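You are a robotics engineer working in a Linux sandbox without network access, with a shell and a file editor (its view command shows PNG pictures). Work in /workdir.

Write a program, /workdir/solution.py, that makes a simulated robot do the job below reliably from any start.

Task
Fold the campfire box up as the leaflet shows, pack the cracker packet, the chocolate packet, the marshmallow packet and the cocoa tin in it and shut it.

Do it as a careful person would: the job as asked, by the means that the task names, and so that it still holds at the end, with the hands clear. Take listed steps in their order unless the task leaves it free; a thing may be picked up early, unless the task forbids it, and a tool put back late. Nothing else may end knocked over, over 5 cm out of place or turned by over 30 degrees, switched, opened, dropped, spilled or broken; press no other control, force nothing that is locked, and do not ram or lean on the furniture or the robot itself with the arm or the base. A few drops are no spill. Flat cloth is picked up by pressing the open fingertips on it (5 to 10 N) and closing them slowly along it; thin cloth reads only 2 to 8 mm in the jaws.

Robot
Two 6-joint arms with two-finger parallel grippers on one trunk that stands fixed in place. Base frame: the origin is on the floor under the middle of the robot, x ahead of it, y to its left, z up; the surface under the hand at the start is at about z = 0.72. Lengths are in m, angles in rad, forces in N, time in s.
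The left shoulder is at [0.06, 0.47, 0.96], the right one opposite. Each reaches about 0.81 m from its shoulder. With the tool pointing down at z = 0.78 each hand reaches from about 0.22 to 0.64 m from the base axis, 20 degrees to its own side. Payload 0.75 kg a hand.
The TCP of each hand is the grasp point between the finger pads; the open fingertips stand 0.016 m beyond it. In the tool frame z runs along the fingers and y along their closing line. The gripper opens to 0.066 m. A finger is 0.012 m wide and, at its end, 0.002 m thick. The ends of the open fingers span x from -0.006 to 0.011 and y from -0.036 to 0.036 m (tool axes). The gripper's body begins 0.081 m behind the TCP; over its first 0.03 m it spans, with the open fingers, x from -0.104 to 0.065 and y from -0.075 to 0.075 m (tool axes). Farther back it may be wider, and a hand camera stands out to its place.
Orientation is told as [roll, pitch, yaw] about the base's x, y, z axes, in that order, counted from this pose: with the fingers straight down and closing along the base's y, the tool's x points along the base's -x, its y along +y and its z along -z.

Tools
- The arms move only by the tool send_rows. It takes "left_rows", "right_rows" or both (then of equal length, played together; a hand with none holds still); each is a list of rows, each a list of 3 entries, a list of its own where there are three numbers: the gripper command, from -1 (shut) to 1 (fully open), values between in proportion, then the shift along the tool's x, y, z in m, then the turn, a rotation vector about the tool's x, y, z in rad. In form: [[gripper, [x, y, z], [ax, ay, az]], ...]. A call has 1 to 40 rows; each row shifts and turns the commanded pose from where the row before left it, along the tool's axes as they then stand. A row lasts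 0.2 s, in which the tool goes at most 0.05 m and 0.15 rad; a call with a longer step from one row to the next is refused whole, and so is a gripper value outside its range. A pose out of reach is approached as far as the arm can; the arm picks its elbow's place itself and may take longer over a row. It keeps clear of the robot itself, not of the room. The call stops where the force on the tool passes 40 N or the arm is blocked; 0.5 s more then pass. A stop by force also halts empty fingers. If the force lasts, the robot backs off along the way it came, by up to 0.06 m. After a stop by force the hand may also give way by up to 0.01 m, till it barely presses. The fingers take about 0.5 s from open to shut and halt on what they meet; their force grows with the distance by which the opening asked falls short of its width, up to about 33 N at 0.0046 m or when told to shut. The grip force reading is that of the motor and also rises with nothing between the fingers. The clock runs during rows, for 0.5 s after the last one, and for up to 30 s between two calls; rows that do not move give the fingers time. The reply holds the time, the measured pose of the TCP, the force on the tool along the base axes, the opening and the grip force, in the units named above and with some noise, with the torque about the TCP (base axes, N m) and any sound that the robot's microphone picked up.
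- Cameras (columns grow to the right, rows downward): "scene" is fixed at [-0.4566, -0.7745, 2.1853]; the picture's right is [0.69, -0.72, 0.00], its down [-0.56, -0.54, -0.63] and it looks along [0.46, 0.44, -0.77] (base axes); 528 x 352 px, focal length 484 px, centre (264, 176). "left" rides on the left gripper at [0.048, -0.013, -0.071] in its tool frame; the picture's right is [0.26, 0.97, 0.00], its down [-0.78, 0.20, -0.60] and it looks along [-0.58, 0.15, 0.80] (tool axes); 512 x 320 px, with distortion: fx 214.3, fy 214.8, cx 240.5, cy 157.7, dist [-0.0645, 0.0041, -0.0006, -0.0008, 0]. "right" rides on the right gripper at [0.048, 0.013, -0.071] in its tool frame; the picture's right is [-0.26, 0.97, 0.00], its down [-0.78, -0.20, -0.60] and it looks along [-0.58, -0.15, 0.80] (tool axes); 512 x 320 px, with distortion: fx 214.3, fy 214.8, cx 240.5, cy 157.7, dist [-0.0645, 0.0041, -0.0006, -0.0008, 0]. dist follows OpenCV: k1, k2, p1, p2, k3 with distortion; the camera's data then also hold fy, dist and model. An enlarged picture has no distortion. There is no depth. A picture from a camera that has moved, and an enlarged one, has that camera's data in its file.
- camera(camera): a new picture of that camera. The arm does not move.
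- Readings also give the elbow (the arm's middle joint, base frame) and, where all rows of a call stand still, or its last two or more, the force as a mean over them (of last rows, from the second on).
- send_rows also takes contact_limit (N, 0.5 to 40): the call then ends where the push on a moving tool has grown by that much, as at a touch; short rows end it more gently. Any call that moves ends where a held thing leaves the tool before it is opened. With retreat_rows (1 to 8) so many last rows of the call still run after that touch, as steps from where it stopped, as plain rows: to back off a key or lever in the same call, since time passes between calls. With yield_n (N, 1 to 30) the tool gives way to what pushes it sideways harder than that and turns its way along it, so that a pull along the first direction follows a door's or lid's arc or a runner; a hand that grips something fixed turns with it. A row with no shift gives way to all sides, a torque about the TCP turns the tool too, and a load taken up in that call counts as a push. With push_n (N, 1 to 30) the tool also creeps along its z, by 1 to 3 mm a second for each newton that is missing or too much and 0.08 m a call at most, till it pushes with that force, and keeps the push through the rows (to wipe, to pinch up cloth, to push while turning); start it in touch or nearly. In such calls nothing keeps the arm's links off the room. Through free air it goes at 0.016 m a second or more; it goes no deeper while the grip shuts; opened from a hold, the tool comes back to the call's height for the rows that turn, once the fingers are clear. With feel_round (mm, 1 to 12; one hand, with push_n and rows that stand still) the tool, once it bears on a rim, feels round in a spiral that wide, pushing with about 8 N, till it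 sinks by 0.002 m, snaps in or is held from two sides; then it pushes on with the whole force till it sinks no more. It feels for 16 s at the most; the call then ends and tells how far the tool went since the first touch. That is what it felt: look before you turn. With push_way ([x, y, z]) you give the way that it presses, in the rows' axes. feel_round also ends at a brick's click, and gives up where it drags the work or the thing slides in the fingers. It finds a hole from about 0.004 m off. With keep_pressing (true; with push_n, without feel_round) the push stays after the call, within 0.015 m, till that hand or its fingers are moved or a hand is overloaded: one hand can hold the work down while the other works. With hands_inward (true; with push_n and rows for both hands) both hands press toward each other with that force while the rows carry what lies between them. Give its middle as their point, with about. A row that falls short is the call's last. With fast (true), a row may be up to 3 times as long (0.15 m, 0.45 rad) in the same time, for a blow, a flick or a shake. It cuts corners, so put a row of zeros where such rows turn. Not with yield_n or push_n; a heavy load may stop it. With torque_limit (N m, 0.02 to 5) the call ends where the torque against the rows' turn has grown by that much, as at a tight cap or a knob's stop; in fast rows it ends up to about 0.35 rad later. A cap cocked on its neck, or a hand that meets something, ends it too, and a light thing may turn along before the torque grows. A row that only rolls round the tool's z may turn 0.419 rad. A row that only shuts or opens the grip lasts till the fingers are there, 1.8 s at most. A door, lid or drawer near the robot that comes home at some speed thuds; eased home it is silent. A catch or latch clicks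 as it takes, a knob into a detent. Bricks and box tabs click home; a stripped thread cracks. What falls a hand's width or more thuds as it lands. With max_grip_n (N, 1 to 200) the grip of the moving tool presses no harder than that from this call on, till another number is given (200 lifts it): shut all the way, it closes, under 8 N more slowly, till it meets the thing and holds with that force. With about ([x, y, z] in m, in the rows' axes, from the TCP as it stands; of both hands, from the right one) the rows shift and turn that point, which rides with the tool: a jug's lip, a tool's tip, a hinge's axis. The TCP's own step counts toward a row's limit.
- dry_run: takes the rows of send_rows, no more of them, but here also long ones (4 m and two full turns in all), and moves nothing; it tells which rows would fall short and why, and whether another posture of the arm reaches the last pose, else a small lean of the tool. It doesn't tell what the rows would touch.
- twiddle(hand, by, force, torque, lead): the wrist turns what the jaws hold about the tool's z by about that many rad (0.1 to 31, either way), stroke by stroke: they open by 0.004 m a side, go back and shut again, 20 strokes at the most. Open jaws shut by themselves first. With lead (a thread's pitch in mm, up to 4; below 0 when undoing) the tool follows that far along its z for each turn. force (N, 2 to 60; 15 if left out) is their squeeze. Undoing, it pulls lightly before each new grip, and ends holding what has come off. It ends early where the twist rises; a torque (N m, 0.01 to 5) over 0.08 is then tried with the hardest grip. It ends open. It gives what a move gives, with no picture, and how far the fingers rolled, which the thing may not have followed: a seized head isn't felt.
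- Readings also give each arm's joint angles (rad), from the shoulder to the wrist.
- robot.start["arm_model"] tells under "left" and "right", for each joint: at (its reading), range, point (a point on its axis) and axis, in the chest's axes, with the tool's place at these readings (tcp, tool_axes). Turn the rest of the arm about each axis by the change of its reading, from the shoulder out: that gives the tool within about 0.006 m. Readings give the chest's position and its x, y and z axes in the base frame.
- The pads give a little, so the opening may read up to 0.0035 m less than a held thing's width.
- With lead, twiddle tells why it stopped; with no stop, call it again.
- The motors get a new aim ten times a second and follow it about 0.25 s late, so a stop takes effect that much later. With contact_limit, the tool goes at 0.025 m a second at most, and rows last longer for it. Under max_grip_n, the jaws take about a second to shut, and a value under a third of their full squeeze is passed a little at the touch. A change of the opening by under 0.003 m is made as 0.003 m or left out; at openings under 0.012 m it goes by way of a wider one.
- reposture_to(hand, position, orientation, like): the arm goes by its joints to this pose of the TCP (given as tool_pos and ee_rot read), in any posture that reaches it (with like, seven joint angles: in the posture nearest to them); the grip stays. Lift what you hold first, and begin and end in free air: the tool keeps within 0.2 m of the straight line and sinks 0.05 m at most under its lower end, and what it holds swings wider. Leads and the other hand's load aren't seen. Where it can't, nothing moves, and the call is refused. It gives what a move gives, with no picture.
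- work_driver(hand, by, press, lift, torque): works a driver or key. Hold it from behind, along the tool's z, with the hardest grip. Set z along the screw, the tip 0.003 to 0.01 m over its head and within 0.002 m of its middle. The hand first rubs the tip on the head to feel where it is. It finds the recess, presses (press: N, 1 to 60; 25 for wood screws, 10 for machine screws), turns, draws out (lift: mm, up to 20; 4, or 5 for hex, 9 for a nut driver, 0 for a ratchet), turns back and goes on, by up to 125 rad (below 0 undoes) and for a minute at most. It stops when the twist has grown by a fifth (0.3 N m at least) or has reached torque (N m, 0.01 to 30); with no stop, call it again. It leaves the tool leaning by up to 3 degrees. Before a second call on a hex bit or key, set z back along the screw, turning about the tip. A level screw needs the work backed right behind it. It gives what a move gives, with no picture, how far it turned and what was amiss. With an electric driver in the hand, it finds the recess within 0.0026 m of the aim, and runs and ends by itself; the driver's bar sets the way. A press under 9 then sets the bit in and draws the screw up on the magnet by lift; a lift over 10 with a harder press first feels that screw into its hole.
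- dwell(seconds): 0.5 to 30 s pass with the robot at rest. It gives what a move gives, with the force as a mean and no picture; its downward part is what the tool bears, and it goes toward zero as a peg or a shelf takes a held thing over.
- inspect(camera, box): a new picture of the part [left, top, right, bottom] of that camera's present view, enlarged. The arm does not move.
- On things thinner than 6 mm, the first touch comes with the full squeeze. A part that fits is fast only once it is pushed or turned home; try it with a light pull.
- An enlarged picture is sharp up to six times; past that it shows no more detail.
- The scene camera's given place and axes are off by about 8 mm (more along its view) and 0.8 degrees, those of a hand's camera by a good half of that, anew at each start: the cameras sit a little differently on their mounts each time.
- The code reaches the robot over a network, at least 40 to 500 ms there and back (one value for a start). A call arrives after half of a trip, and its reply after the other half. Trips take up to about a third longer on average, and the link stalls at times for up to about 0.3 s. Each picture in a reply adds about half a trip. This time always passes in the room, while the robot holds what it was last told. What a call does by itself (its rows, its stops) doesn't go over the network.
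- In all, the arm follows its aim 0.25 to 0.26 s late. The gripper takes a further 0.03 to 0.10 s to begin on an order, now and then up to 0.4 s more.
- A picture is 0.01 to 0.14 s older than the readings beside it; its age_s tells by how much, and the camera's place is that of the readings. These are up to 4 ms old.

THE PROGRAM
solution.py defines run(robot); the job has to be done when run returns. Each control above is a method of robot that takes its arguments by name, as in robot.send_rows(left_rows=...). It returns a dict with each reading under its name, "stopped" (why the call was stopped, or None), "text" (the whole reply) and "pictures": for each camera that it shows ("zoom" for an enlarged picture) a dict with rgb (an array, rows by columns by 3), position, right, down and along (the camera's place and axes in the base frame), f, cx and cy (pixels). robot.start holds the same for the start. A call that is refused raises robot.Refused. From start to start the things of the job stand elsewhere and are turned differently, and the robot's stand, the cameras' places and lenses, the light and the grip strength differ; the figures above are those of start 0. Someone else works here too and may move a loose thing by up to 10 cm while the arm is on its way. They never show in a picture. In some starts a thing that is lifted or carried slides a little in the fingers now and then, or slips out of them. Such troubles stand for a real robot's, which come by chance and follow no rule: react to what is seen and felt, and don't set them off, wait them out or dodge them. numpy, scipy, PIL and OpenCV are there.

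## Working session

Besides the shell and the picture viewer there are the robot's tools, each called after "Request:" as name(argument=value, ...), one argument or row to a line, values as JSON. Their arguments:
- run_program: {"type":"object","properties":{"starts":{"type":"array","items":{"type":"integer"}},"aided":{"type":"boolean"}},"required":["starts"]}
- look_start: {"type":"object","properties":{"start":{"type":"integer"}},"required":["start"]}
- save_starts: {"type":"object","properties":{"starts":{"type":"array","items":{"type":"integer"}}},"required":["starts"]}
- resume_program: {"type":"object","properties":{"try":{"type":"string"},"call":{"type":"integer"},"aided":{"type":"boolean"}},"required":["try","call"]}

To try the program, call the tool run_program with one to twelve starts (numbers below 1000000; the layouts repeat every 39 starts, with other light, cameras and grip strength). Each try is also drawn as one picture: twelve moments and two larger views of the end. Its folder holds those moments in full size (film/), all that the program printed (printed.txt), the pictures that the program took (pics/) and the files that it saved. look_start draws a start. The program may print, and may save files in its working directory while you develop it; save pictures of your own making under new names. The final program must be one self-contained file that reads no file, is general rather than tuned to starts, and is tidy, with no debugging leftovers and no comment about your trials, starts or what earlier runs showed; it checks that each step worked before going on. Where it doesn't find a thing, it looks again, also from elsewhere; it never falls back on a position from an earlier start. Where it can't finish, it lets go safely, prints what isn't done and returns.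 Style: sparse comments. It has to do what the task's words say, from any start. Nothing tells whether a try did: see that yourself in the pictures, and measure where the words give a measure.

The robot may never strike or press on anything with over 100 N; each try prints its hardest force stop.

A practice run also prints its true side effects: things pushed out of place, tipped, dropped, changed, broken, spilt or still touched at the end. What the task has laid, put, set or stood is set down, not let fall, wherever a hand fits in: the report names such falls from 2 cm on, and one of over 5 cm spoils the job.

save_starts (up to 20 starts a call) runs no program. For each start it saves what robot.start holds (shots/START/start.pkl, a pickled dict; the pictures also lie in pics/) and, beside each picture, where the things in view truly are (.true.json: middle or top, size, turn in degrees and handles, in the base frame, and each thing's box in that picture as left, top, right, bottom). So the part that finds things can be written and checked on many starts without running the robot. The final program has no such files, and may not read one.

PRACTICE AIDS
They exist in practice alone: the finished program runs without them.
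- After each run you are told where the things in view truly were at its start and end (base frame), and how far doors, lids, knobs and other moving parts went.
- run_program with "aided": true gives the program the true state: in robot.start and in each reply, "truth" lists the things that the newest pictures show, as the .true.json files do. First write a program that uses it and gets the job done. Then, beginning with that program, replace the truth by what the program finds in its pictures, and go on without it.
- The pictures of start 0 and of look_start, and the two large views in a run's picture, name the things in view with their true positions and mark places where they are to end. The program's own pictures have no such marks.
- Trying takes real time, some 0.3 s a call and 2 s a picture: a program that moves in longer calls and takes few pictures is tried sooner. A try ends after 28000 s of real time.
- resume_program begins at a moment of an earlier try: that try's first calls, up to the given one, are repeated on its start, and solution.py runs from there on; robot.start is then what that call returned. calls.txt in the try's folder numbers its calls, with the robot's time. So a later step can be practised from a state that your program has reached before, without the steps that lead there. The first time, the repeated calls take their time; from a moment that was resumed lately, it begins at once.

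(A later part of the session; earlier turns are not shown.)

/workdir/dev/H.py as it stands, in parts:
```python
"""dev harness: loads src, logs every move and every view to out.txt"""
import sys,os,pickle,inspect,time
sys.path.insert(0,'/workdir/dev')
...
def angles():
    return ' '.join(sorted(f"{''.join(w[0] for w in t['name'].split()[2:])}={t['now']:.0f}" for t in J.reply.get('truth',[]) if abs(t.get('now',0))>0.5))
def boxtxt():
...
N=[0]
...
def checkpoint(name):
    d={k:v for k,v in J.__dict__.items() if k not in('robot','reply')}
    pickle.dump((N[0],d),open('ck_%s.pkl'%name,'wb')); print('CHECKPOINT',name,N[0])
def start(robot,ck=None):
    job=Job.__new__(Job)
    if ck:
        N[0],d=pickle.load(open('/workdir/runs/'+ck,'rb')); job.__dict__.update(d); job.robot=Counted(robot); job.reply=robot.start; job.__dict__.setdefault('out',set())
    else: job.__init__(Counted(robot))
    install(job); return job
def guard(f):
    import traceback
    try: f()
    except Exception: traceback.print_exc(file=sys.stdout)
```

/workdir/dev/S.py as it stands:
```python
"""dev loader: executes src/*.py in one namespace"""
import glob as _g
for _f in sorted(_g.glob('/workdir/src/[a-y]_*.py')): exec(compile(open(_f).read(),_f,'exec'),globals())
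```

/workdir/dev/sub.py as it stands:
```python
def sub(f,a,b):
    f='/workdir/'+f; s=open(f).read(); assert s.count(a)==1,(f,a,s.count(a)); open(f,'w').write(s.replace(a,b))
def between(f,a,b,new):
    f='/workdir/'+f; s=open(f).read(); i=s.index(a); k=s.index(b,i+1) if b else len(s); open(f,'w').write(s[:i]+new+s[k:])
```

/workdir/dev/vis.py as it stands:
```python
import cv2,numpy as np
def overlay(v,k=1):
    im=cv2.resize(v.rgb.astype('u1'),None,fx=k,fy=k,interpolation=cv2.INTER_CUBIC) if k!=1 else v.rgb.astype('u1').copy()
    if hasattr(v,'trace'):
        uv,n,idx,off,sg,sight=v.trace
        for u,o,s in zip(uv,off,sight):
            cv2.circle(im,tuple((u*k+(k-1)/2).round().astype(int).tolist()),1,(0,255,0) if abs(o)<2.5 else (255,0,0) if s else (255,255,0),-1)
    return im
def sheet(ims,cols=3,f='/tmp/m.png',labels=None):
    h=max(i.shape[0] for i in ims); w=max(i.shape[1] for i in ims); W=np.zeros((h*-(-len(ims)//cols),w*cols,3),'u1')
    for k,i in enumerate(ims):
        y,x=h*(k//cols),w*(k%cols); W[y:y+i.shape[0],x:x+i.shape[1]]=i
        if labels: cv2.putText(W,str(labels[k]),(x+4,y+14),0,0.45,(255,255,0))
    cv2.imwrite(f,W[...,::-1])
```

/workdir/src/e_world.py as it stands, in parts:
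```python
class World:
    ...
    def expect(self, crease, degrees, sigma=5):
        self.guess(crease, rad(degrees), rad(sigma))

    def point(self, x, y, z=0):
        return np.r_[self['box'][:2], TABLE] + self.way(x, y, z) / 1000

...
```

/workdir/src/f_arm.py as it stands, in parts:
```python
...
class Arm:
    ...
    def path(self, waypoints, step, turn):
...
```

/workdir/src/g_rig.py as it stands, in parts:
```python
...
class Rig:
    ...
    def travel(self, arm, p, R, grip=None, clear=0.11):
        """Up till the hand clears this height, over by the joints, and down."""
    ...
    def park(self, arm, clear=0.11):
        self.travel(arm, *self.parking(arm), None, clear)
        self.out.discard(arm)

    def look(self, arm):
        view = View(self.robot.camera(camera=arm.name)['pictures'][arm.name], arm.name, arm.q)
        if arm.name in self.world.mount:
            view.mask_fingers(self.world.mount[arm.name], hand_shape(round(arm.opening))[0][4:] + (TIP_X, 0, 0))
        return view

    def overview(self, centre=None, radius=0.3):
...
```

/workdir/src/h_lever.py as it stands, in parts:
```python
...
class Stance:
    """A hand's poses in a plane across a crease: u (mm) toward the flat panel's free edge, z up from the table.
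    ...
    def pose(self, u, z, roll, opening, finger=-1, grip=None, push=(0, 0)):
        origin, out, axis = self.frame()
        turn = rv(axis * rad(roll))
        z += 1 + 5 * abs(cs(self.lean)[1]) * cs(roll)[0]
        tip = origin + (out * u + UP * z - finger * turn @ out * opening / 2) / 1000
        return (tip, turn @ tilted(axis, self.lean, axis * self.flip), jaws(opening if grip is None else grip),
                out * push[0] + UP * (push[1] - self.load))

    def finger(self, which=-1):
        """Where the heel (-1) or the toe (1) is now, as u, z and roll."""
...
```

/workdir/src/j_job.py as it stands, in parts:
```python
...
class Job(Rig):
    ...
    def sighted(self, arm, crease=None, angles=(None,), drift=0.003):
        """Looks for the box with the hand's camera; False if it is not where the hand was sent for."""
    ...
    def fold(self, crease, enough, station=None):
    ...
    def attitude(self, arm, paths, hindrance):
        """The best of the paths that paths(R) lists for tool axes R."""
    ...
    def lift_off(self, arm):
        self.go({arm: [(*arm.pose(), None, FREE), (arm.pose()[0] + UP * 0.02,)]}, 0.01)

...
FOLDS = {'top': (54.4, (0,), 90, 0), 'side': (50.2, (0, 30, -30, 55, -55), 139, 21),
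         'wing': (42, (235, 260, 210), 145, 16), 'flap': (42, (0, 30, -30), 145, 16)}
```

View /tmp/m.png

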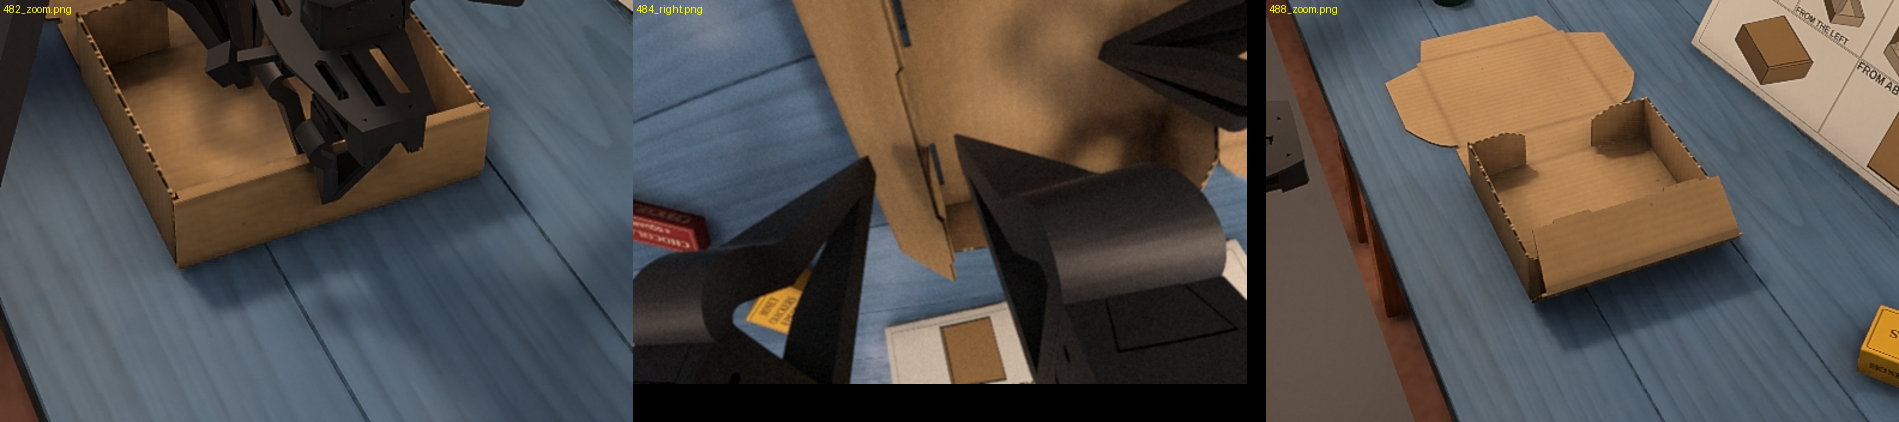

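```bash
cd /workdir
cat > solution.py <<'E'
import sys,os; sys.path.insert(0,'/workdir/dev')
import H
from H import *
def run(robot):
    j=start(robot,'067_start2/ck_roll.pkl'); guard(lambda:job(j))
def job(j):
    arm=j.front_arm
    s=min((Stance(j,arm,'front',0,0,f) for f in (1,-1)),key=lambda s:np.abs(s.pose(0,0,0,0)[1]-arm.pose()[1]).sum())
    def go(*a,**k):
        with suppress(Slipped): s.go(*a,**k)
    def grip(o):
        with suppress(Slipped): j.grip(arm,o)
    go(s.pose(2.5,18,0,28,1)); go(s.pose(2.5,7,0,28,1)); grip(0)
    for f in (0,4,8,12):
        u,z,_=s.finger(1)
        go(s.pose(u,z+1,0,arm.opening,1,0,(0,f)))
    for r in (-6,-12,0,6,-6,0):
        u,z,_=s.finger(1)
        go(s.pose(u,z,r,arm.opening,1,0,(0,4)))
    j.look(arm)
    checkpoint('p')
    u,z,_=s.finger(1)
    go(s.pose(u,z,0,arm.opening,1,0,(0,-15)))
    go(s.pose(-3.4,15,0,35,0),s.pose(-3.4,80,0,35,0)); j.look(s.arm)
E
```

```text
(no output)
```

Request:
resume_program(
  try="067_start2",
  call=423,
  aided=true,
)

```text
start 2: the program ran to its end; ended at 939 s after 16 calls; force stops 1, the hardest at 40 N; side effects: campfire is still touched; picture: runs/068_start2/film.png
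truly, at the start (base frame, m): campfire box middle [0.41, -0.009, 0.721], turned -7.0 degrees; cracker packet middle [0.58, -0.298, 0.734], turned 128.0 degrees; campfire box inside top [0.411, -0.008, 0.723], turned -7.0 degrees; chocolate packet middle [0.45, -0.364, 0.729], turned -122.0 degrees; marshmallow packet middle [0.596, 0.399, 0.734], turned -98.0 degrees; cocoa tin middle [0.402, 0.413, 0.734], turned 51.0 degrees; campfire box lid flap middle [0.448, 0.309, 0.721], turned to 0.0 degrees (shut 90.0, open 0.0); campfire box lid middle [0.436, 0.207, 0.721], turned to 0.0 degrees (shut 90.0, open 0.0); campfire box left lid wing middle [0.331, 0.223, 0.721], turned to 0.0 degrees (shut 90.0, open 0.0); campfire box left front ear middle [0.282, -0.107, 0.721], turned to -0.0 degrees (shut 90.0, open 0.0); campfire box right lid wing middle [0.542, 0.198, 0.721], turned to 0.0 degrees (shut 90.0, open 0.0); campfire box wall top middle [0.394, -0.149, 0.721], turned to -0.0 degrees (shut 90.0, open 0.0); campfire box front wall middle [0.398, -0.12, 0.721], turned to -0.0 degrees (shut 90.0, open 0.0); campfire box inner wall middle [0.391, -0.176, 0.721], turned to -0.0 degrees (shut 90.0, open 0.0); campfire box back wall middle [0.423, 0.102, 0.721], turned to -0.0 degrees (shut 90.0, open 0.0); campfire box left side middle [0.295, 0.004, 0.721], turned to 0.0 degrees (shut 90.0, open 0.0)
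truly, at the end (base frame, m): campfire box middle [0.406, -0.014, 0.721], turned -1.0 degrees; cracker packet middle [0.58, -0.298, 0.734], turned 128.0 degrees; campfire box inside top [0.406, -0.013, 0.723], turned -1.0 degrees; chocolate packet middle [0.45, -0.364, 0.729], turned -122.0 degrees; marshmallow packet middle [0.596, 0.399, 0.734], turned -98.0 degrees; cocoa tin middle [0.402, 0.413, 0.734], turned 51.0 degrees; campfire box front wall middle [0.404, -0.101, 0.747], turned to 89.6 degrees (shut 90.0, open 0.0); campfire box inner wall middle [0.404, -0.094, 0.748], turned to 101.3 degrees (shut 90.0, open 0.0); campfire box wall top middle [0.404, -0.098, 0.772], turned to 77.7 degrees (shut 90.0, open 0.0); campfire box back wall middle [0.409, 0.097, 0.721], turned to 0.0 degrees (shut 90.0, open 0.0); campfire box left back ear middle [0.345, 0.073, 0.746], turned to 85.1 degrees (shut 90.0, open 0.0); campfire box right back ear middle [0.472, 0.068, 0.747], turned to 89.4 degrees (shut 90.0, open 0.0); campfire box left side middle [0.315, -0.012, 0.747], turned to 90.3 degrees (shut 90.0, open 0.0); campfire box right side middle [0.498, -0.017, 0.747], turned to 88.6 degrees (shut 90.0, open 0.0); campfire box lid middle [0.412, 0.204, 0.721], turned to -0.0 degrees (shut 90.0, open 0.0); leaflet middle [0.75, 0.006, 0.853], turned -81.0 degrees
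truly, parts that move: campfire box lid flap turns from 90 (shut) to 0 (open) degrees: 0 at the start, 0 to 0 on the way, 0 at the end; campfire box lid turns from 90 (shut) to 0 (open) degrees: 0 at the start, 0 to 0 on the way, -0 at the end; campfire box left lid wing turns from 90 (shut) to 0 (open) degrees: 0 at the start, 0 to 0 on the way, 0 at the end; campfire box left front ear turns from 90 (shut) to 0 (open) degrees: -0 at the start, -0 to 92 on the way, 89.6 at the end; campfire box right lid wing turns from 90 (shut) to 0 (open) degrees: 0 at the start, 0 to 0 on the way, 0 at the end; campfire box wall top turns from 90 (shut) to 0 (open) degrees: -0 at the start, -0 to 98.1 on the way, 77.7 at the end; campfire box front wall turns from 90 (shut) to 0 (open) degrees: -0 at the start, -0.1 to 90.5 on the way, 89.6 at the end; campfire box inner wall turns from 90 (shut) to 0 (open) degrees: -0 at the start, -0.2 to 109.9 on the way, 101.3 at the end
```

```bash
cd /workdir; dev/o | sed 's/l[b]e=[0-9-]* //;s/r[b]e=[0-9-]* //' | cut -c1-190
```

```text
#424 920 job r A[-24.5 16.8 0.2] B[3.8 16.9] o28.3 S2 F[9 8 2] T-0.36 fw=89 iw=56 lfe=90 ls=90 rfe=90 rs=90 wt=96 b[8 -3 -1]  
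#425 922 job r A[-24.4 9.6 0.1] B[3.2 9.7] o27.6 S2 F[8 6 7] T-0.02 fw=89 iw=60 lfe=90 ls=90 rfe=90 rs=90 wt=97 b[8 -3 -1]  
#426 grip A[-18.8 9.3] B[2.3 9.4] o21.1 S25 Fz12 fw=89 iw=79 lfe=90 ls=90 rfe=90 rs=89 wt=85 b[9 -3 -1]  
#427 924 job r A[-13.2 9.6 0.1] B[2.6 9.6] o15.8 S26 F[-6 -5 -3] T-0.22 fw=89 iw=96 lfe=90 ls=90 rfe=90 rs=88 wt=74 b[9 -3 -1]  
#428 925 job r A[-5.9 9.9 0.0] B[2.4 9.9] o8.3 S26 F[-11 -10 -10] T0.32 fw=90 iw=109 lfe=90 ls=90 rfe=90 rs=88 wt=71 b[9 -3 -1]  
#429 926 job r A[-5.7 10.2 -0.1] B[2.6 10.2] o8.3 S25 F[-12 -11 -17] T0.21 fw=90 iw=109 lfe=90 ls=90 rfe=90 rs=88 wt=71 b[9 -3 -1]  
#430 927 job r A[-5.3 10.1 -0.2] B[3.0 10.1] o8.3 S25 F[-16 -13 -20] T0.37 fw=90 iw=109 lfe=90 ls=90 rfe=90 rs=88 wt=71 b[9 -3 -1]  
#431 928 job r A[-6.1 10.9 -6.0] B[3.0 9.9] o9.2 S28 F[-11 -10 -10] T0.83 fw=90 iw=110 lfe=90 ls=90 rfe=90 rs=88 wt=70 b[9 -3 -1]  
#432 930 job r A[-9.2 12.5 -12.3] B[3.5 9.8] o13.0 S30 F[-12 -11 -12] T1.57 fw=90 iw=108 lfe=90 ls=90 rfe=90 rs=88 wt=68 b[9 -4 -1]  
#433 932 job r A[-3.9 10.2 0.4] B[4.4 10.2] o8.3 S27 F[12 10 2] T-0.33 fw=90 iw=108 lfe=90 ls=90 rfe=90 rs=88 wt=72 b[7 -5 -1]  
#434 933 job r A[-4.0 9.8 5.7] B[4.9 10.7] o8.9 S30 F[10 7 -1] T-0.71 fw=90 iw=105 lfe=90 ls=90 rfe=90 rs=89 wt=75 b[7 -5 -1]  
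#435 934 job r A[-4.5 11.6 -5.9] B[4.5 10.7] o9.0 S30 F[-12 -9 -10] T0.89 fw=90 iw=106 lfe=90 ls=90 rfe=90 rs=89 wt=74 b[8 -5 -1]  
#436 936 job r A[-3.4 11.0 -0.1] B[4.9 11.0] o8.3 S28 F[10 8 -0] T-0.36 fw=90 iw=104 lfe=90 ls=90 rfe=90 rs=89 wt=77 b[7 -5 -2]  
CHECKPOINT p 437
#438 938 job r A[-3.7 10.6 -0.1] B[4.6 10.6] o8.3 S27 F[-4 -3 18] T0.35 fw=90 iw=103 lfe=90 ls=90 rfe=90 rs=89 wt=77 b[7 -5 -1]  
#439 938 job r A[-8.9 3.8 0.9] B[20.2 4.2] o29.1 S0 F[2 1 1] T0.08 fw=90 iw=101 lfe=90 ls=90 rfe=90 rs=89 wt=78 b[7 -5 -1] ERR stopped in row 2 (right hand): the force on the tool passed
Traceback (most recent call last):
  File "/workdir/dev/H.py", line 80, in guard
    try: f()
         ~^^
  File "solution.py", line 5, in <lambda>
    j=start(robot,'067_start2/ck_roll.pkl'); guard(lambda:job(j))
                                                          ~~~^^^
  File "solution.py", line 24, in job
    go(s.pose(-3.4,15,0,35,0),s.pose(-3.4,80,0,35,0)); j.look(s.arm)
    ~~^^^^^^^^^^^^^^^^^^^^^^^^^^^^^^^^^^^^^^^^^^^^^^^
  File "solution.py", line 10, in go
    with suppress(Slipped): s.go(*a,**k)
                            ~~~~^^^^^^^^
  File "/workdir/src/h_lever.py", line 53, in go
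    self.rig.go({self.arm: points}, step, 0.06, **options)
    ~~~~~~~~~~~^^^^^^^^^^^^^^^^^^^^^^^^^^^^^^^^^^^^^^^^^^^
  File "/workdir/dev/H.py", line 41, in _go
    if err: raise err
            ^^^^^^^^^
  File "/workdir/dev/H.py", line 29, in _go
    try: go0(self,moves,*a,**k)
         ~~~^^^^^^^^^^^^^^^^^^^
  File "/workdir/src/g_rig.py", line 43, in go
    self.send(moves, {f'{hand}_rows': self.arms[hand].rows(path[first:first + 40]) for hand, path in paths.items()}, options)
    ~~~~~~~~~^^^^^^^^^^^^^^^^^^^^^^^^^^^^^^^^^^^^^^^^^^^^^^^^^^^^^^^^^^^^^^^^^^^^^^^^^^^^^^^^^^^^^^^^^^^^^^^^^^^^^^^^^^^^^^^^
  File "/workdir/src/g_rig.py", line 55, in send
    raise (Slipped if 'held thing' in trouble else Stopped)(trouble)
S.Stopped: stopped in row 2 (right hand): the force on the tool passed its limit at 40 N (the readings are from after the stop); the commanded pose is now the measured one
```

```bash
cd /workdir
cat > solution.py <<'E'
import sys,os; sys.path.insert(0,'/workdir/dev')
import H
from H import *
def run(robot):
    j=start(robot,'068_start2/ck_p.pkl'); guard(lambda:job(j))
def job(j):
    arm=j.front_arm; w=j.world
    s=min((Stance(j,arm,'front',0,0,f) for f in (1,-1)),key=lambda s:np.abs(s.pose(0,0,0,0)[1]-arm.pose()[1]).sum())
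    def go(*a,**k):
        with suppress(Slipped): s.go(*a,**k)
    u=s.finger(0)[0]
    go(s.pose(u,11,0,9,0,0)); go(s.pose(u,13,0,30,0),s.pose(u,85,0,30,0))
    w.expect('front',90,1); w.expect('top',80,5); w.expect('inner',100,5)
    j.lift_off(j.lid_arm); j.park(j.lid_arm)
    j.sighted(arm,drift=0.005)
    for y in (0,):
        R=j.attitude(arm,lambda R:[[(w.point(0,-81.5,70),R,-1)]],lambda path:abs(path[0][1][:,0]@w.way(1,0))+abs(path[0][1][2,2]+1))[0][1]
        j.travel(arm,w.point(0,-81.5,66),R,-1,0.07); j.sighted(arm)
        j.go({arm:[(w.point(0,-81.5,55),R,-1)]},0.005)
        for f in (6,12,18,25): j.go({arm:[(w.point(0,-81.5,54),R,-1,-UP*f)]},0.005)
        j.lift_off(arm)
    j.park(arm); w.see(j.overview(w.point(0,60),0.3)); checkpoint('front'); j.overview(w.point(0,-50),0.12)
E
```

```text
(no output)
```

Request:
resume_program(
  try="068_start2",
  call=437,
  aided=true,
)

```text
start 2: the program ran to its end; ended at 969 s after 16 calls; force stops 0; side effects: none; picture: runs/069_start2/film.png
truly, at the start (base frame, m): campfire box middle [0.41, -0.009, 0.721], turned -7.0 degrees; cracker packet middle [0.58, -0.298, 0.734], turned 128.0 degrees; campfire box inside top [0.411, -0.008, 0.723], turned -7.0 degrees; chocolate packet middle [0.45, -0.364, 0.729], turned -122.0 degrees; marshmallow packet middle [0.596, 0.399, 0.734], turned -98.0 degrees; cocoa tin middle [0.402, 0.413, 0.734], turned 51.0 degrees; campfire box lid flap middle [0.448, 0.309, 0.721], turned to 0.0 degrees (shut 90.0, open 0.0); campfire box lid middle [0.436, 0.207, 0.721], turned to 0.0 degrees (shut 90.0, open 0.0); campfire box left lid wing middle [0.331, 0.223, 0.721], turned to 0.0 degrees (shut 90.0, open 0.0); campfire box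 left front ear middle [0.282, -0.107, 0.721], turned to -0.0 degrees (shut 90.0, open 0.0); campfire box right lid wing middle [0.542, 0.198, 0.721], turned to 0.0 degrees (shut 90.0, open 0.0); campfire box wall top middle [0.394, -0.149, 0.721], turned to -0.0 degrees (shut 90.0, open 0.0); campfire box front wall middle [0.398, -0.12, 0.721], turned to -0.0 degrees (shut 90.0, open 0.0); campfire box inner wall middle [0.391, -0.176, 0.721], turned to -0.0 degrees (shut 90.0, open 0.0); campfire box back wall middle [0.423, 0.102, 0.721], turned to -0.0 degrees (shut 90.0, open 0.0); campfire box left side middle [0.295, 0.004, 0.721], turned to 0.0 degrees (shut 90.0, open 0.0)
truly, at the end (base frame, m): campfire box middle [0.406, -0.014, 0.722], turned -1.0 degrees; cracker packet middle [0.58, -0.298, 0.734], turned 128.0 degrees; campfire box inside top [0.406, -0.013, 0.723], turned -1.0 degrees; chocolate packet middle [0.45, -0.364, 0.729], turned -122.0 degrees; marshmallow packet middle [0.596, 0.399, 0.734], turned -98.0 degrees; cocoa tin middle [0.402, 0.413, 0.734], turned 51.0 degrees; campfire box lid flap middle [0.415, 0.306, 0.722], turned to 0.0 degrees (shut 90.0, open 0.0); campfire box left side middle [0.315, -0.012, 0.747], turned to 90.3 degrees (shut 90.0, open 0.0); campfire box wall top middle [0.404, -0.098, 0.772], turned to 90.3 degrees (shut 90.0, open 0.0); campfire box front wall middle [0.404, -0.101, 0.747], turned to 89.4 degrees (shut 90.0, open 0.0); campfire box inner wall middle [0.404, -0.094, 0.747], turned to 88.9 degrees (shut 90.0, open 0.0); campfire box left lid wing middle [0.306, 0.21, 0.722], turned to 0.0 degrees (shut 90.0, open 0.0); campfire box left back ear middle [0.345, 0.073, 0.746], turned to 85.1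 degrees (shut 90.0, open 0.0)
truly, parts that move: campfire box lid flap turns from 90 (shut) to 0 (open) degrees: 0 at the start, 0 to 0 on the way, 0 at the end; campfire box lid turns from 90 (shut) to 0 (open) degrees: 0 at the start, 0 to 0 on the way, 0 at the end; campfire box left lid wing turns from 90 (shut) to 0 (open) degrees: 0 at the start, 0 to 0 on the way, 0 at the end; campfire box left front ear turns from 90 (shut) to 0 (open) degrees: -0 at the start, -0 to -0 on the way, -0 at the end; campfire box right lid wing turns from 90 (shut) to 0 (open) degrees: 0 at the start, 0 to 0.2 on the way, 0.2 at the end; campfire box wall top turns from 90 (shut) to 0 (open) degrees: -0 at the start, -0 to 97 on the way, 90.3 at the end; campfire box front wall turns from 90 (shut) to 0 (open) degrees: -0 at the start, -0 to 90.5 on the way, 89.4 at the end; campfire box inner wall turns from 90 (shut) to 0 (open) degrees: -0 at the start, -0 to 109.9 on the way, 88.9 at the end
```

```bash
cd /workdir; dev/o | sed 's/l[b]e=[0-9-]* //;s/r[b]e=[0-9-]* //' | cut -c1-190
```

```text
#438 937 job r A[-3.6 10.8 0.1] B[4.7 10.8] o8.3 S28 F[-6 -4 8] T0.28 fw=90 iw=103 ls=90 rs=89 wt=77 b[7 -5 -1]  
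#439 940 job r A[-14.8 85.4 -0.2] B[15.5 85.3] o30.3 S0 F[-4 -3 -4] T-0.10 fw=90 iw=102 ls=90 rs=89 wt=77 b[7 -5 -1]  
#440 942 lift_off l[-1 27 26] e[-0.7 0.4 -1.1] F[6 -6 -6] o0 fw=90 iw=102 ls=90 rs=89 wt=77 b[7 -5 -1]  
#441 948 travel:park l[-101 589 213] e[1.3 0.8 3.1] F[6 3 -1] o0 fw=90 iw=102 ls=90 rs=89 wt=77 b[7 -5 -1]  
  VIEW 442 right ok n43 0.98 front=90 top=80 inner=100 ls=90 lfe=90 rs=88 rfe=91 | fw=90 iw=102 lbe=85 ls=90 rbe=89 rs=89 wt=77 b[3 -0 1]
#443 955 travel:job r A[-6.3 66.6 -6.7] B[-6.3 66.6] o0.0 S22 F[-1 -0 2] T0.07 fw=90 iw=102 ls=90 rs=89 wt=77 b[3 -0 1]  
  VIEW 444 right ok n79 1.00 front=90 top=80 inner=100 ls=90 lfe=90 rs=88 rfe=90 | fw=90 iw=102 lbe=85 ls=90 rbe=89 rs=89 wt=77 b[4 -1 1]
#445 957 job r A[-3.8 54.7 -2.8] B[-3.8 54.7] o0.0 S22 F[-0 0 6] T0.18 fw=90 iw=99 ls=90 rs=89 wt=80 b[4 -1 1]  ['heard: click, click']
#446 958 job r A[-4.6 54.4 -5.0] B[-4.6 54.4] o0.0 S22 F[-1 -0 15] T0.18 fw=90 iw=98 ls=90 rs=89 wt=81 b[4 -1 1]  
#447 959 job r A[-4.7 54.0 -5.1] B[-4.7 54.0] o0.0 S22 F[2 1 17] T-0.04 fw=90 iw=95 ls=90 rs=89 wt=84 b[4 -1 1]  
#448 960 job r A[-4.7 53.4 -3.5] B[-4.7 53.4] o0.0 S23 F[0 -1 22] T0.24 fw=90 iw=90 ls=90 rs=89 wt=89 b[4 -1 1]  
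#449 961 job r A[-4.3 53.2 -3.6] B[-4.3 53.2] o0.0 S22 F[4 3 30] T-0.08 fw=90 iw=89 ls=90 rs=89 wt=90 b[4 -1 1]  
#450 964 lift_off r A[-3.2 71.7 -6.4] B[-3.2 71.7] o0.0 S23 F[-1 -1 -5] T-0.17 fw=89 iw=89 ls=90 rs=89 wt=90 b[4 -1 1]  
#451 968 travel:park r A[109.4 227.4 26.9] B[109.4 227.4] o0.0 S23 F[-6 -0 2] T0.21 fw=89 iw=89 ls=90 wt=90 b[4 -1 1]  
  VIEW 452 scene ok n267 1.00 front=90 top=80 inner=100 ls=90 lfe=90 rs=88 rfe=90 | fw=89 iw=89 lbe=85 ls=90 wt=90 b[3 -1 1]
CHECKPOINT front 452
```

```bash
cd /workdir
cat > /tmp/e.py <<'E'
import sys; sys.path.insert(0,'/workdir/dev')
from sub import *
sub('src/j_job.py',"'wing': (42, (235, 260, 210), 145, 16), 'flap': (42, (0, 30, -30), 145, 16)}","'wing': (42, (235, 260, 210), 150, 11), 'flap': (42, (0, 30, -30), 108, 0)}")
E
python3 /tmp/e.py
cat > solution.py <<'E'
import sys,os; sys.path.insert(0,'/workdir/dev')
import H
from H import *
def run(robot):
    j=start(robot,'069_start2/ck_front.pkl'); guard(lambda:job(j))
def job(j):
    w=j.world; w.expect('top',90,1); w.expect('inner',89,1)
    j.fold('flap',48); checkpoint('flap')
    j.fold(('wing',-1),89); checkpoint('w1')
    j.fold(('wing',1),89); checkpoint('w2')
E
sed -i "s/abs(t.get('now',0))>0.5))/abs(t.get('now',0))>0.5 and not (HIDE and re.search(HIDE,t['name']))))/; s/^import sys,os,pickle,inspect,time/import sys,os,pickle,inspect,time,re\nHIDE=None/" dev/H.py
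sed -i "s/    w=j.world; w.expect/    H.HIDE='ear|side|inner|top|front'; w=j.world; w.expect/" solution.py
```

```text
(no output)
```

Request:
resume_program(
  try="069_start2",
  call=452,
  aided=true,
)

```text
start 2: the program ran to its end; ended at 1528 s after 283 calls; force stops 0; side effects: none; picture: runs/070_start2/film.png
truly, at the start (base frame, m): campfire box middle [0.41, -0.009, 0.721], turned -7.0 degrees; cracker packet middle [0.58, -0.298, 0.734], turned 128.0 degrees; campfire box inside top [0.411, -0.008, 0.723], turned -7.0 degrees; chocolate packet middle [0.45, -0.364, 0.729], turned -122.0 degrees; marshmallow packet middle [0.596, 0.399, 0.734], turned -98.0 degrees; cocoa tin middle [0.402, 0.413, 0.734], turned 51.0 degrees; campfire box lid flap middle [0.448, 0.309, 0.721], turned to 0.0 degrees (shut 90.0, open 0.0); campfire box lid middle [0.436, 0.207, 0.721], turned to 0.0 degrees (shut 90.0, open 0.0); campfire box left lid wing middle [0.331, 0.223, 0.721], turned to 0.0 degrees (shut 90.0, open 0.0); campfire box left front ear middle [0.282, -0.107, 0.721], turned to -0.0 degrees (shut 90.0, open 0.0); campfire box right lid wing middle [0.542, 0.198, 0.721], turned to 0.0 degrees (shut 90.0, open 0.0); campfire box wall top middle [0.394, -0.149, 0.721], turned to -0.0 degrees (shut 90.0, open 0.0); campfire box front wall middle [0.398, -0.12, 0.721], turned to -0.0 degrees (shut 90.0, open 0.0); campfire box inner wall middle [0.391, -0.176, 0.721], turned to -0.0 degrees (shut 90.0, open 0.0); campfire box back wall middle [0.423, 0.102, 0.721], turned to -0.0 degrees (shut 90.0, open 0.0); campfire box left side middle [0.295, 0.004, 0.721], turned to 0.0 degrees (shut 90.0, open 0.0)
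truly, at the end (base frame, m): campfire box middle [0.419, -0.032, 0.722], turned -1.0 degrees; cracker packet middle [0.58, -0.298, 0.734], turned 128.0 degrees; campfire box inside top [0.419, -0.03, 0.723], turned -1.0 degrees; chocolate packet middle [0.45, -0.364, 0.729], turned -122.0 degrees; marshmallow packet middle [0.596, 0.399, 0.734], turned -98.0 degrees; cocoa tin middle [0.402, 0.413, 0.734], turned 51.0 degrees; campfire box right lid wing middle [0.505, 0.189, 0.741], turned to 101.4 degrees (shut 90.0, open 0.0); campfire box lid middle [0.421, 0.186, 0.721], turned to 0.0 degrees (shut 90.0, open 0.0); campfire box lid flap middle [0.422, 0.281, 0.738], turned to 51.0 degrees (shut 90.0, open 0.0); campfire box right back ear middle [0.484, 0.051, 0.747], turned to 89.2 degrees (shut 90.0, open 0.0); campfire box back wall middle [0.42, 0.08, 0.722], turned to -0.0 degrees (shut 90.0, open 0.0); campfire box left lid wing middle [0.338, 0.191, 0.741], turned to 100.8 degrees (shut 90.0, open 0.0); campfire box left back ear middle [0.356, 0.055, 0.746], turned to 84.8 degrees (shut 90.0, open 0.0); campfire box right side middle [0.511, -0.033, 0.747], turned to 89.2 degrees (shut 90.0, open 0.0); campfire box left side middle [0.327, -0.031, 0.747], turned to 90.3 degrees (shut 90.0, open 0.0); leaflet middle [0.75, 0.006, 0.853], turned -81.0 degrees
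truly, parts that move: campfire box lid flap turns from 90 (shut) to 0 (open) degrees: 0 at the start, 0 to 99.1 on the way, 51 at the end; campfire box lid turns from 90 (shut) to 0 (open) degrees: 0 at the start, 0 to 0.1 on the way, 0 at the end; campfire box left lid wing turns from 90 (shut) to 0 (open) degrees: 0 at the start, 0 to 167.9 on the way, 100.8 at the end; campfire box left front ear turns from 90 (shut) to 0 (open) degrees: -0 at the start, -0 to 90 on the way, 89.6 at the end; campfire box right lid wing turns from 90 (shut) to 0 (open) degrees: 0 at the start, 0 to 168.9 on the way, 101.4 at the end; campfire box wall top turns from 90 (shut) to 0 (open) degrees: -0 at the start, -0 to 90.3 on the way, 90.2 at the end; campfire box front wall turns from 90 (shut) to 0 (open) degrees: -0 at the start, -0 to 90.5 on the way, 89.4 at the end; campfire box inner wall turns from 90 (shut) to 0 (open) degrees: -0 at the start, -0 to 103.6 on the way, 89 at the end
```

```bash
cd /workdir; dev/ov | sed 's/front=90.*inner=[0-9]* //; s/[lr]s=[0-9]* [lr]fe=[0-9]* [lr]be=[0-9]* //g' | cut -c1-190
```

```text
  VIEW 454 left ok n42 1.00 |  b[3 -1 1]
#471 grip A[-8.7 3.6] B[28.8 29.6] o45.6 S9 Fz25 lf=45 b[3 -2 -0]  
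  VIEW 475 left ok n41 1.00 flap=17 | lf=22 b[4 -2 0]
#497 grip A[-15.6 3.2] B[4.8 19.7] o26.2 S0 Fz20 lf=99 b[5 -6 0]  
  VIEW 501 left ok n40 0.98 flap=50 | lf=51 b[2 -0 -0]
CHECKPOINT flap 501
  VIEW 503 left ok n76 0.99 flap=50 | lf=51 b[3 2 -0]
#515 grip A[-18.4 3.2] B[28.1 10.9] o47.1 S0 Fz19 lf=51 b[2 2 -0]  
  VIEW 519 left ok n95 0.99 flap=50 | lf=51 b[3 2 -0]
#529 grip A[-18.6 3.1] B[30.3 11.2] o49.6 S0 Fz20 lf=51 b[2 2 -0]  
  VIEW 533 left ok n96 0.99 flap=50 | lf=51 b[3 2 -0]
#543 grip A[-18.4 3.1] B[30.8 11.4] o49.9 S0 Fz18 lf=51 b[1 2 1]  
  VIEW 547 left ok n94 0.99 flap=50 | lf=51 b[2 1 -0]
#563 grip A[-14.8 3.5] B[26.6 31.8] o50.1 S10 Fz28 lf=51 llw=49 b[3 1 1]  
  VIEW 567 left ok n97 0.99 flap=50 lw=16 | lf=51 llw=25 b[3 4 1]
#594 grip A[-19.2 3.7] B[-10.4 10.7] o11.2 S1 Fz20 lf=51 llw=135 b[5 2 -0]  
  VIEW 598 left ok n92 1.00 flap=50 lw=72 | lf=51 llw=73 b[3 1 -0]
#622 1291 flatten l A[-56.4 3.3 13.9] B[-34.8 8.7] o22.2 S0 F[0 -2 14] T0.17 lf=51 llw=168 b[9 -3 -0]  
  VIEW 627 left ok n88 1.00 flap=50 lw=99 | lf=51 llw=101 b[2 -1 0]
CHECKPOINT w1 627
  VIEW 629 left ok n49 0.98 flap=50 lw=99 rw=4 | lf=51 llw=101 b[4 -1 0]
#644 grip A[-11.8 3.4] B[30.7 25.3] o47.9 S7 Fz19 lf=51 llw=101 rlw=36 b[3 -0 0]  
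  VIEW 648 left ok n76 0.97 flap=50 lw=99 rw=16 | lf=51 llw=101 rlw=17 b[4 -1 -0]
#674 grip A[-14.9 4.4] B[14.3 27.9] o37.4 S13 Fz19 lf=51 llw=101 rlw=57 b[-4 1 2]  
  VIEW 678 left ok n85 1.00 flap=50 lw=99 rw=38 | lf=51 llw=101 rlw=31 b[4 -2 1]
#703 grip A[-20.6 3.8] B[-11.9 10.7] o11.1 S2 Fz13 lf=51 llw=101 rlw=148 b[5 -3 -0]  
  VIEW 707 left ok n69 0.99 flap=50 lw=99 rw=80 | lf=51 llw=101 rlw=78 b[4 -1 0]
#730 1499 flatten l A[-43.7 3.3 14.3] B[-26.3 7.7] o18.0 S0 F[-1 -3 15] T0.13 lf=51 llw=101 rlw=169 b[4 -1 0]  
  VIEW 735 left ok n67 0.97 flap=50 lw=99 rw=108 | lf=51 llw=101 rlw=101 b[4 0 -0]
CHECKPOINT w2 735
```

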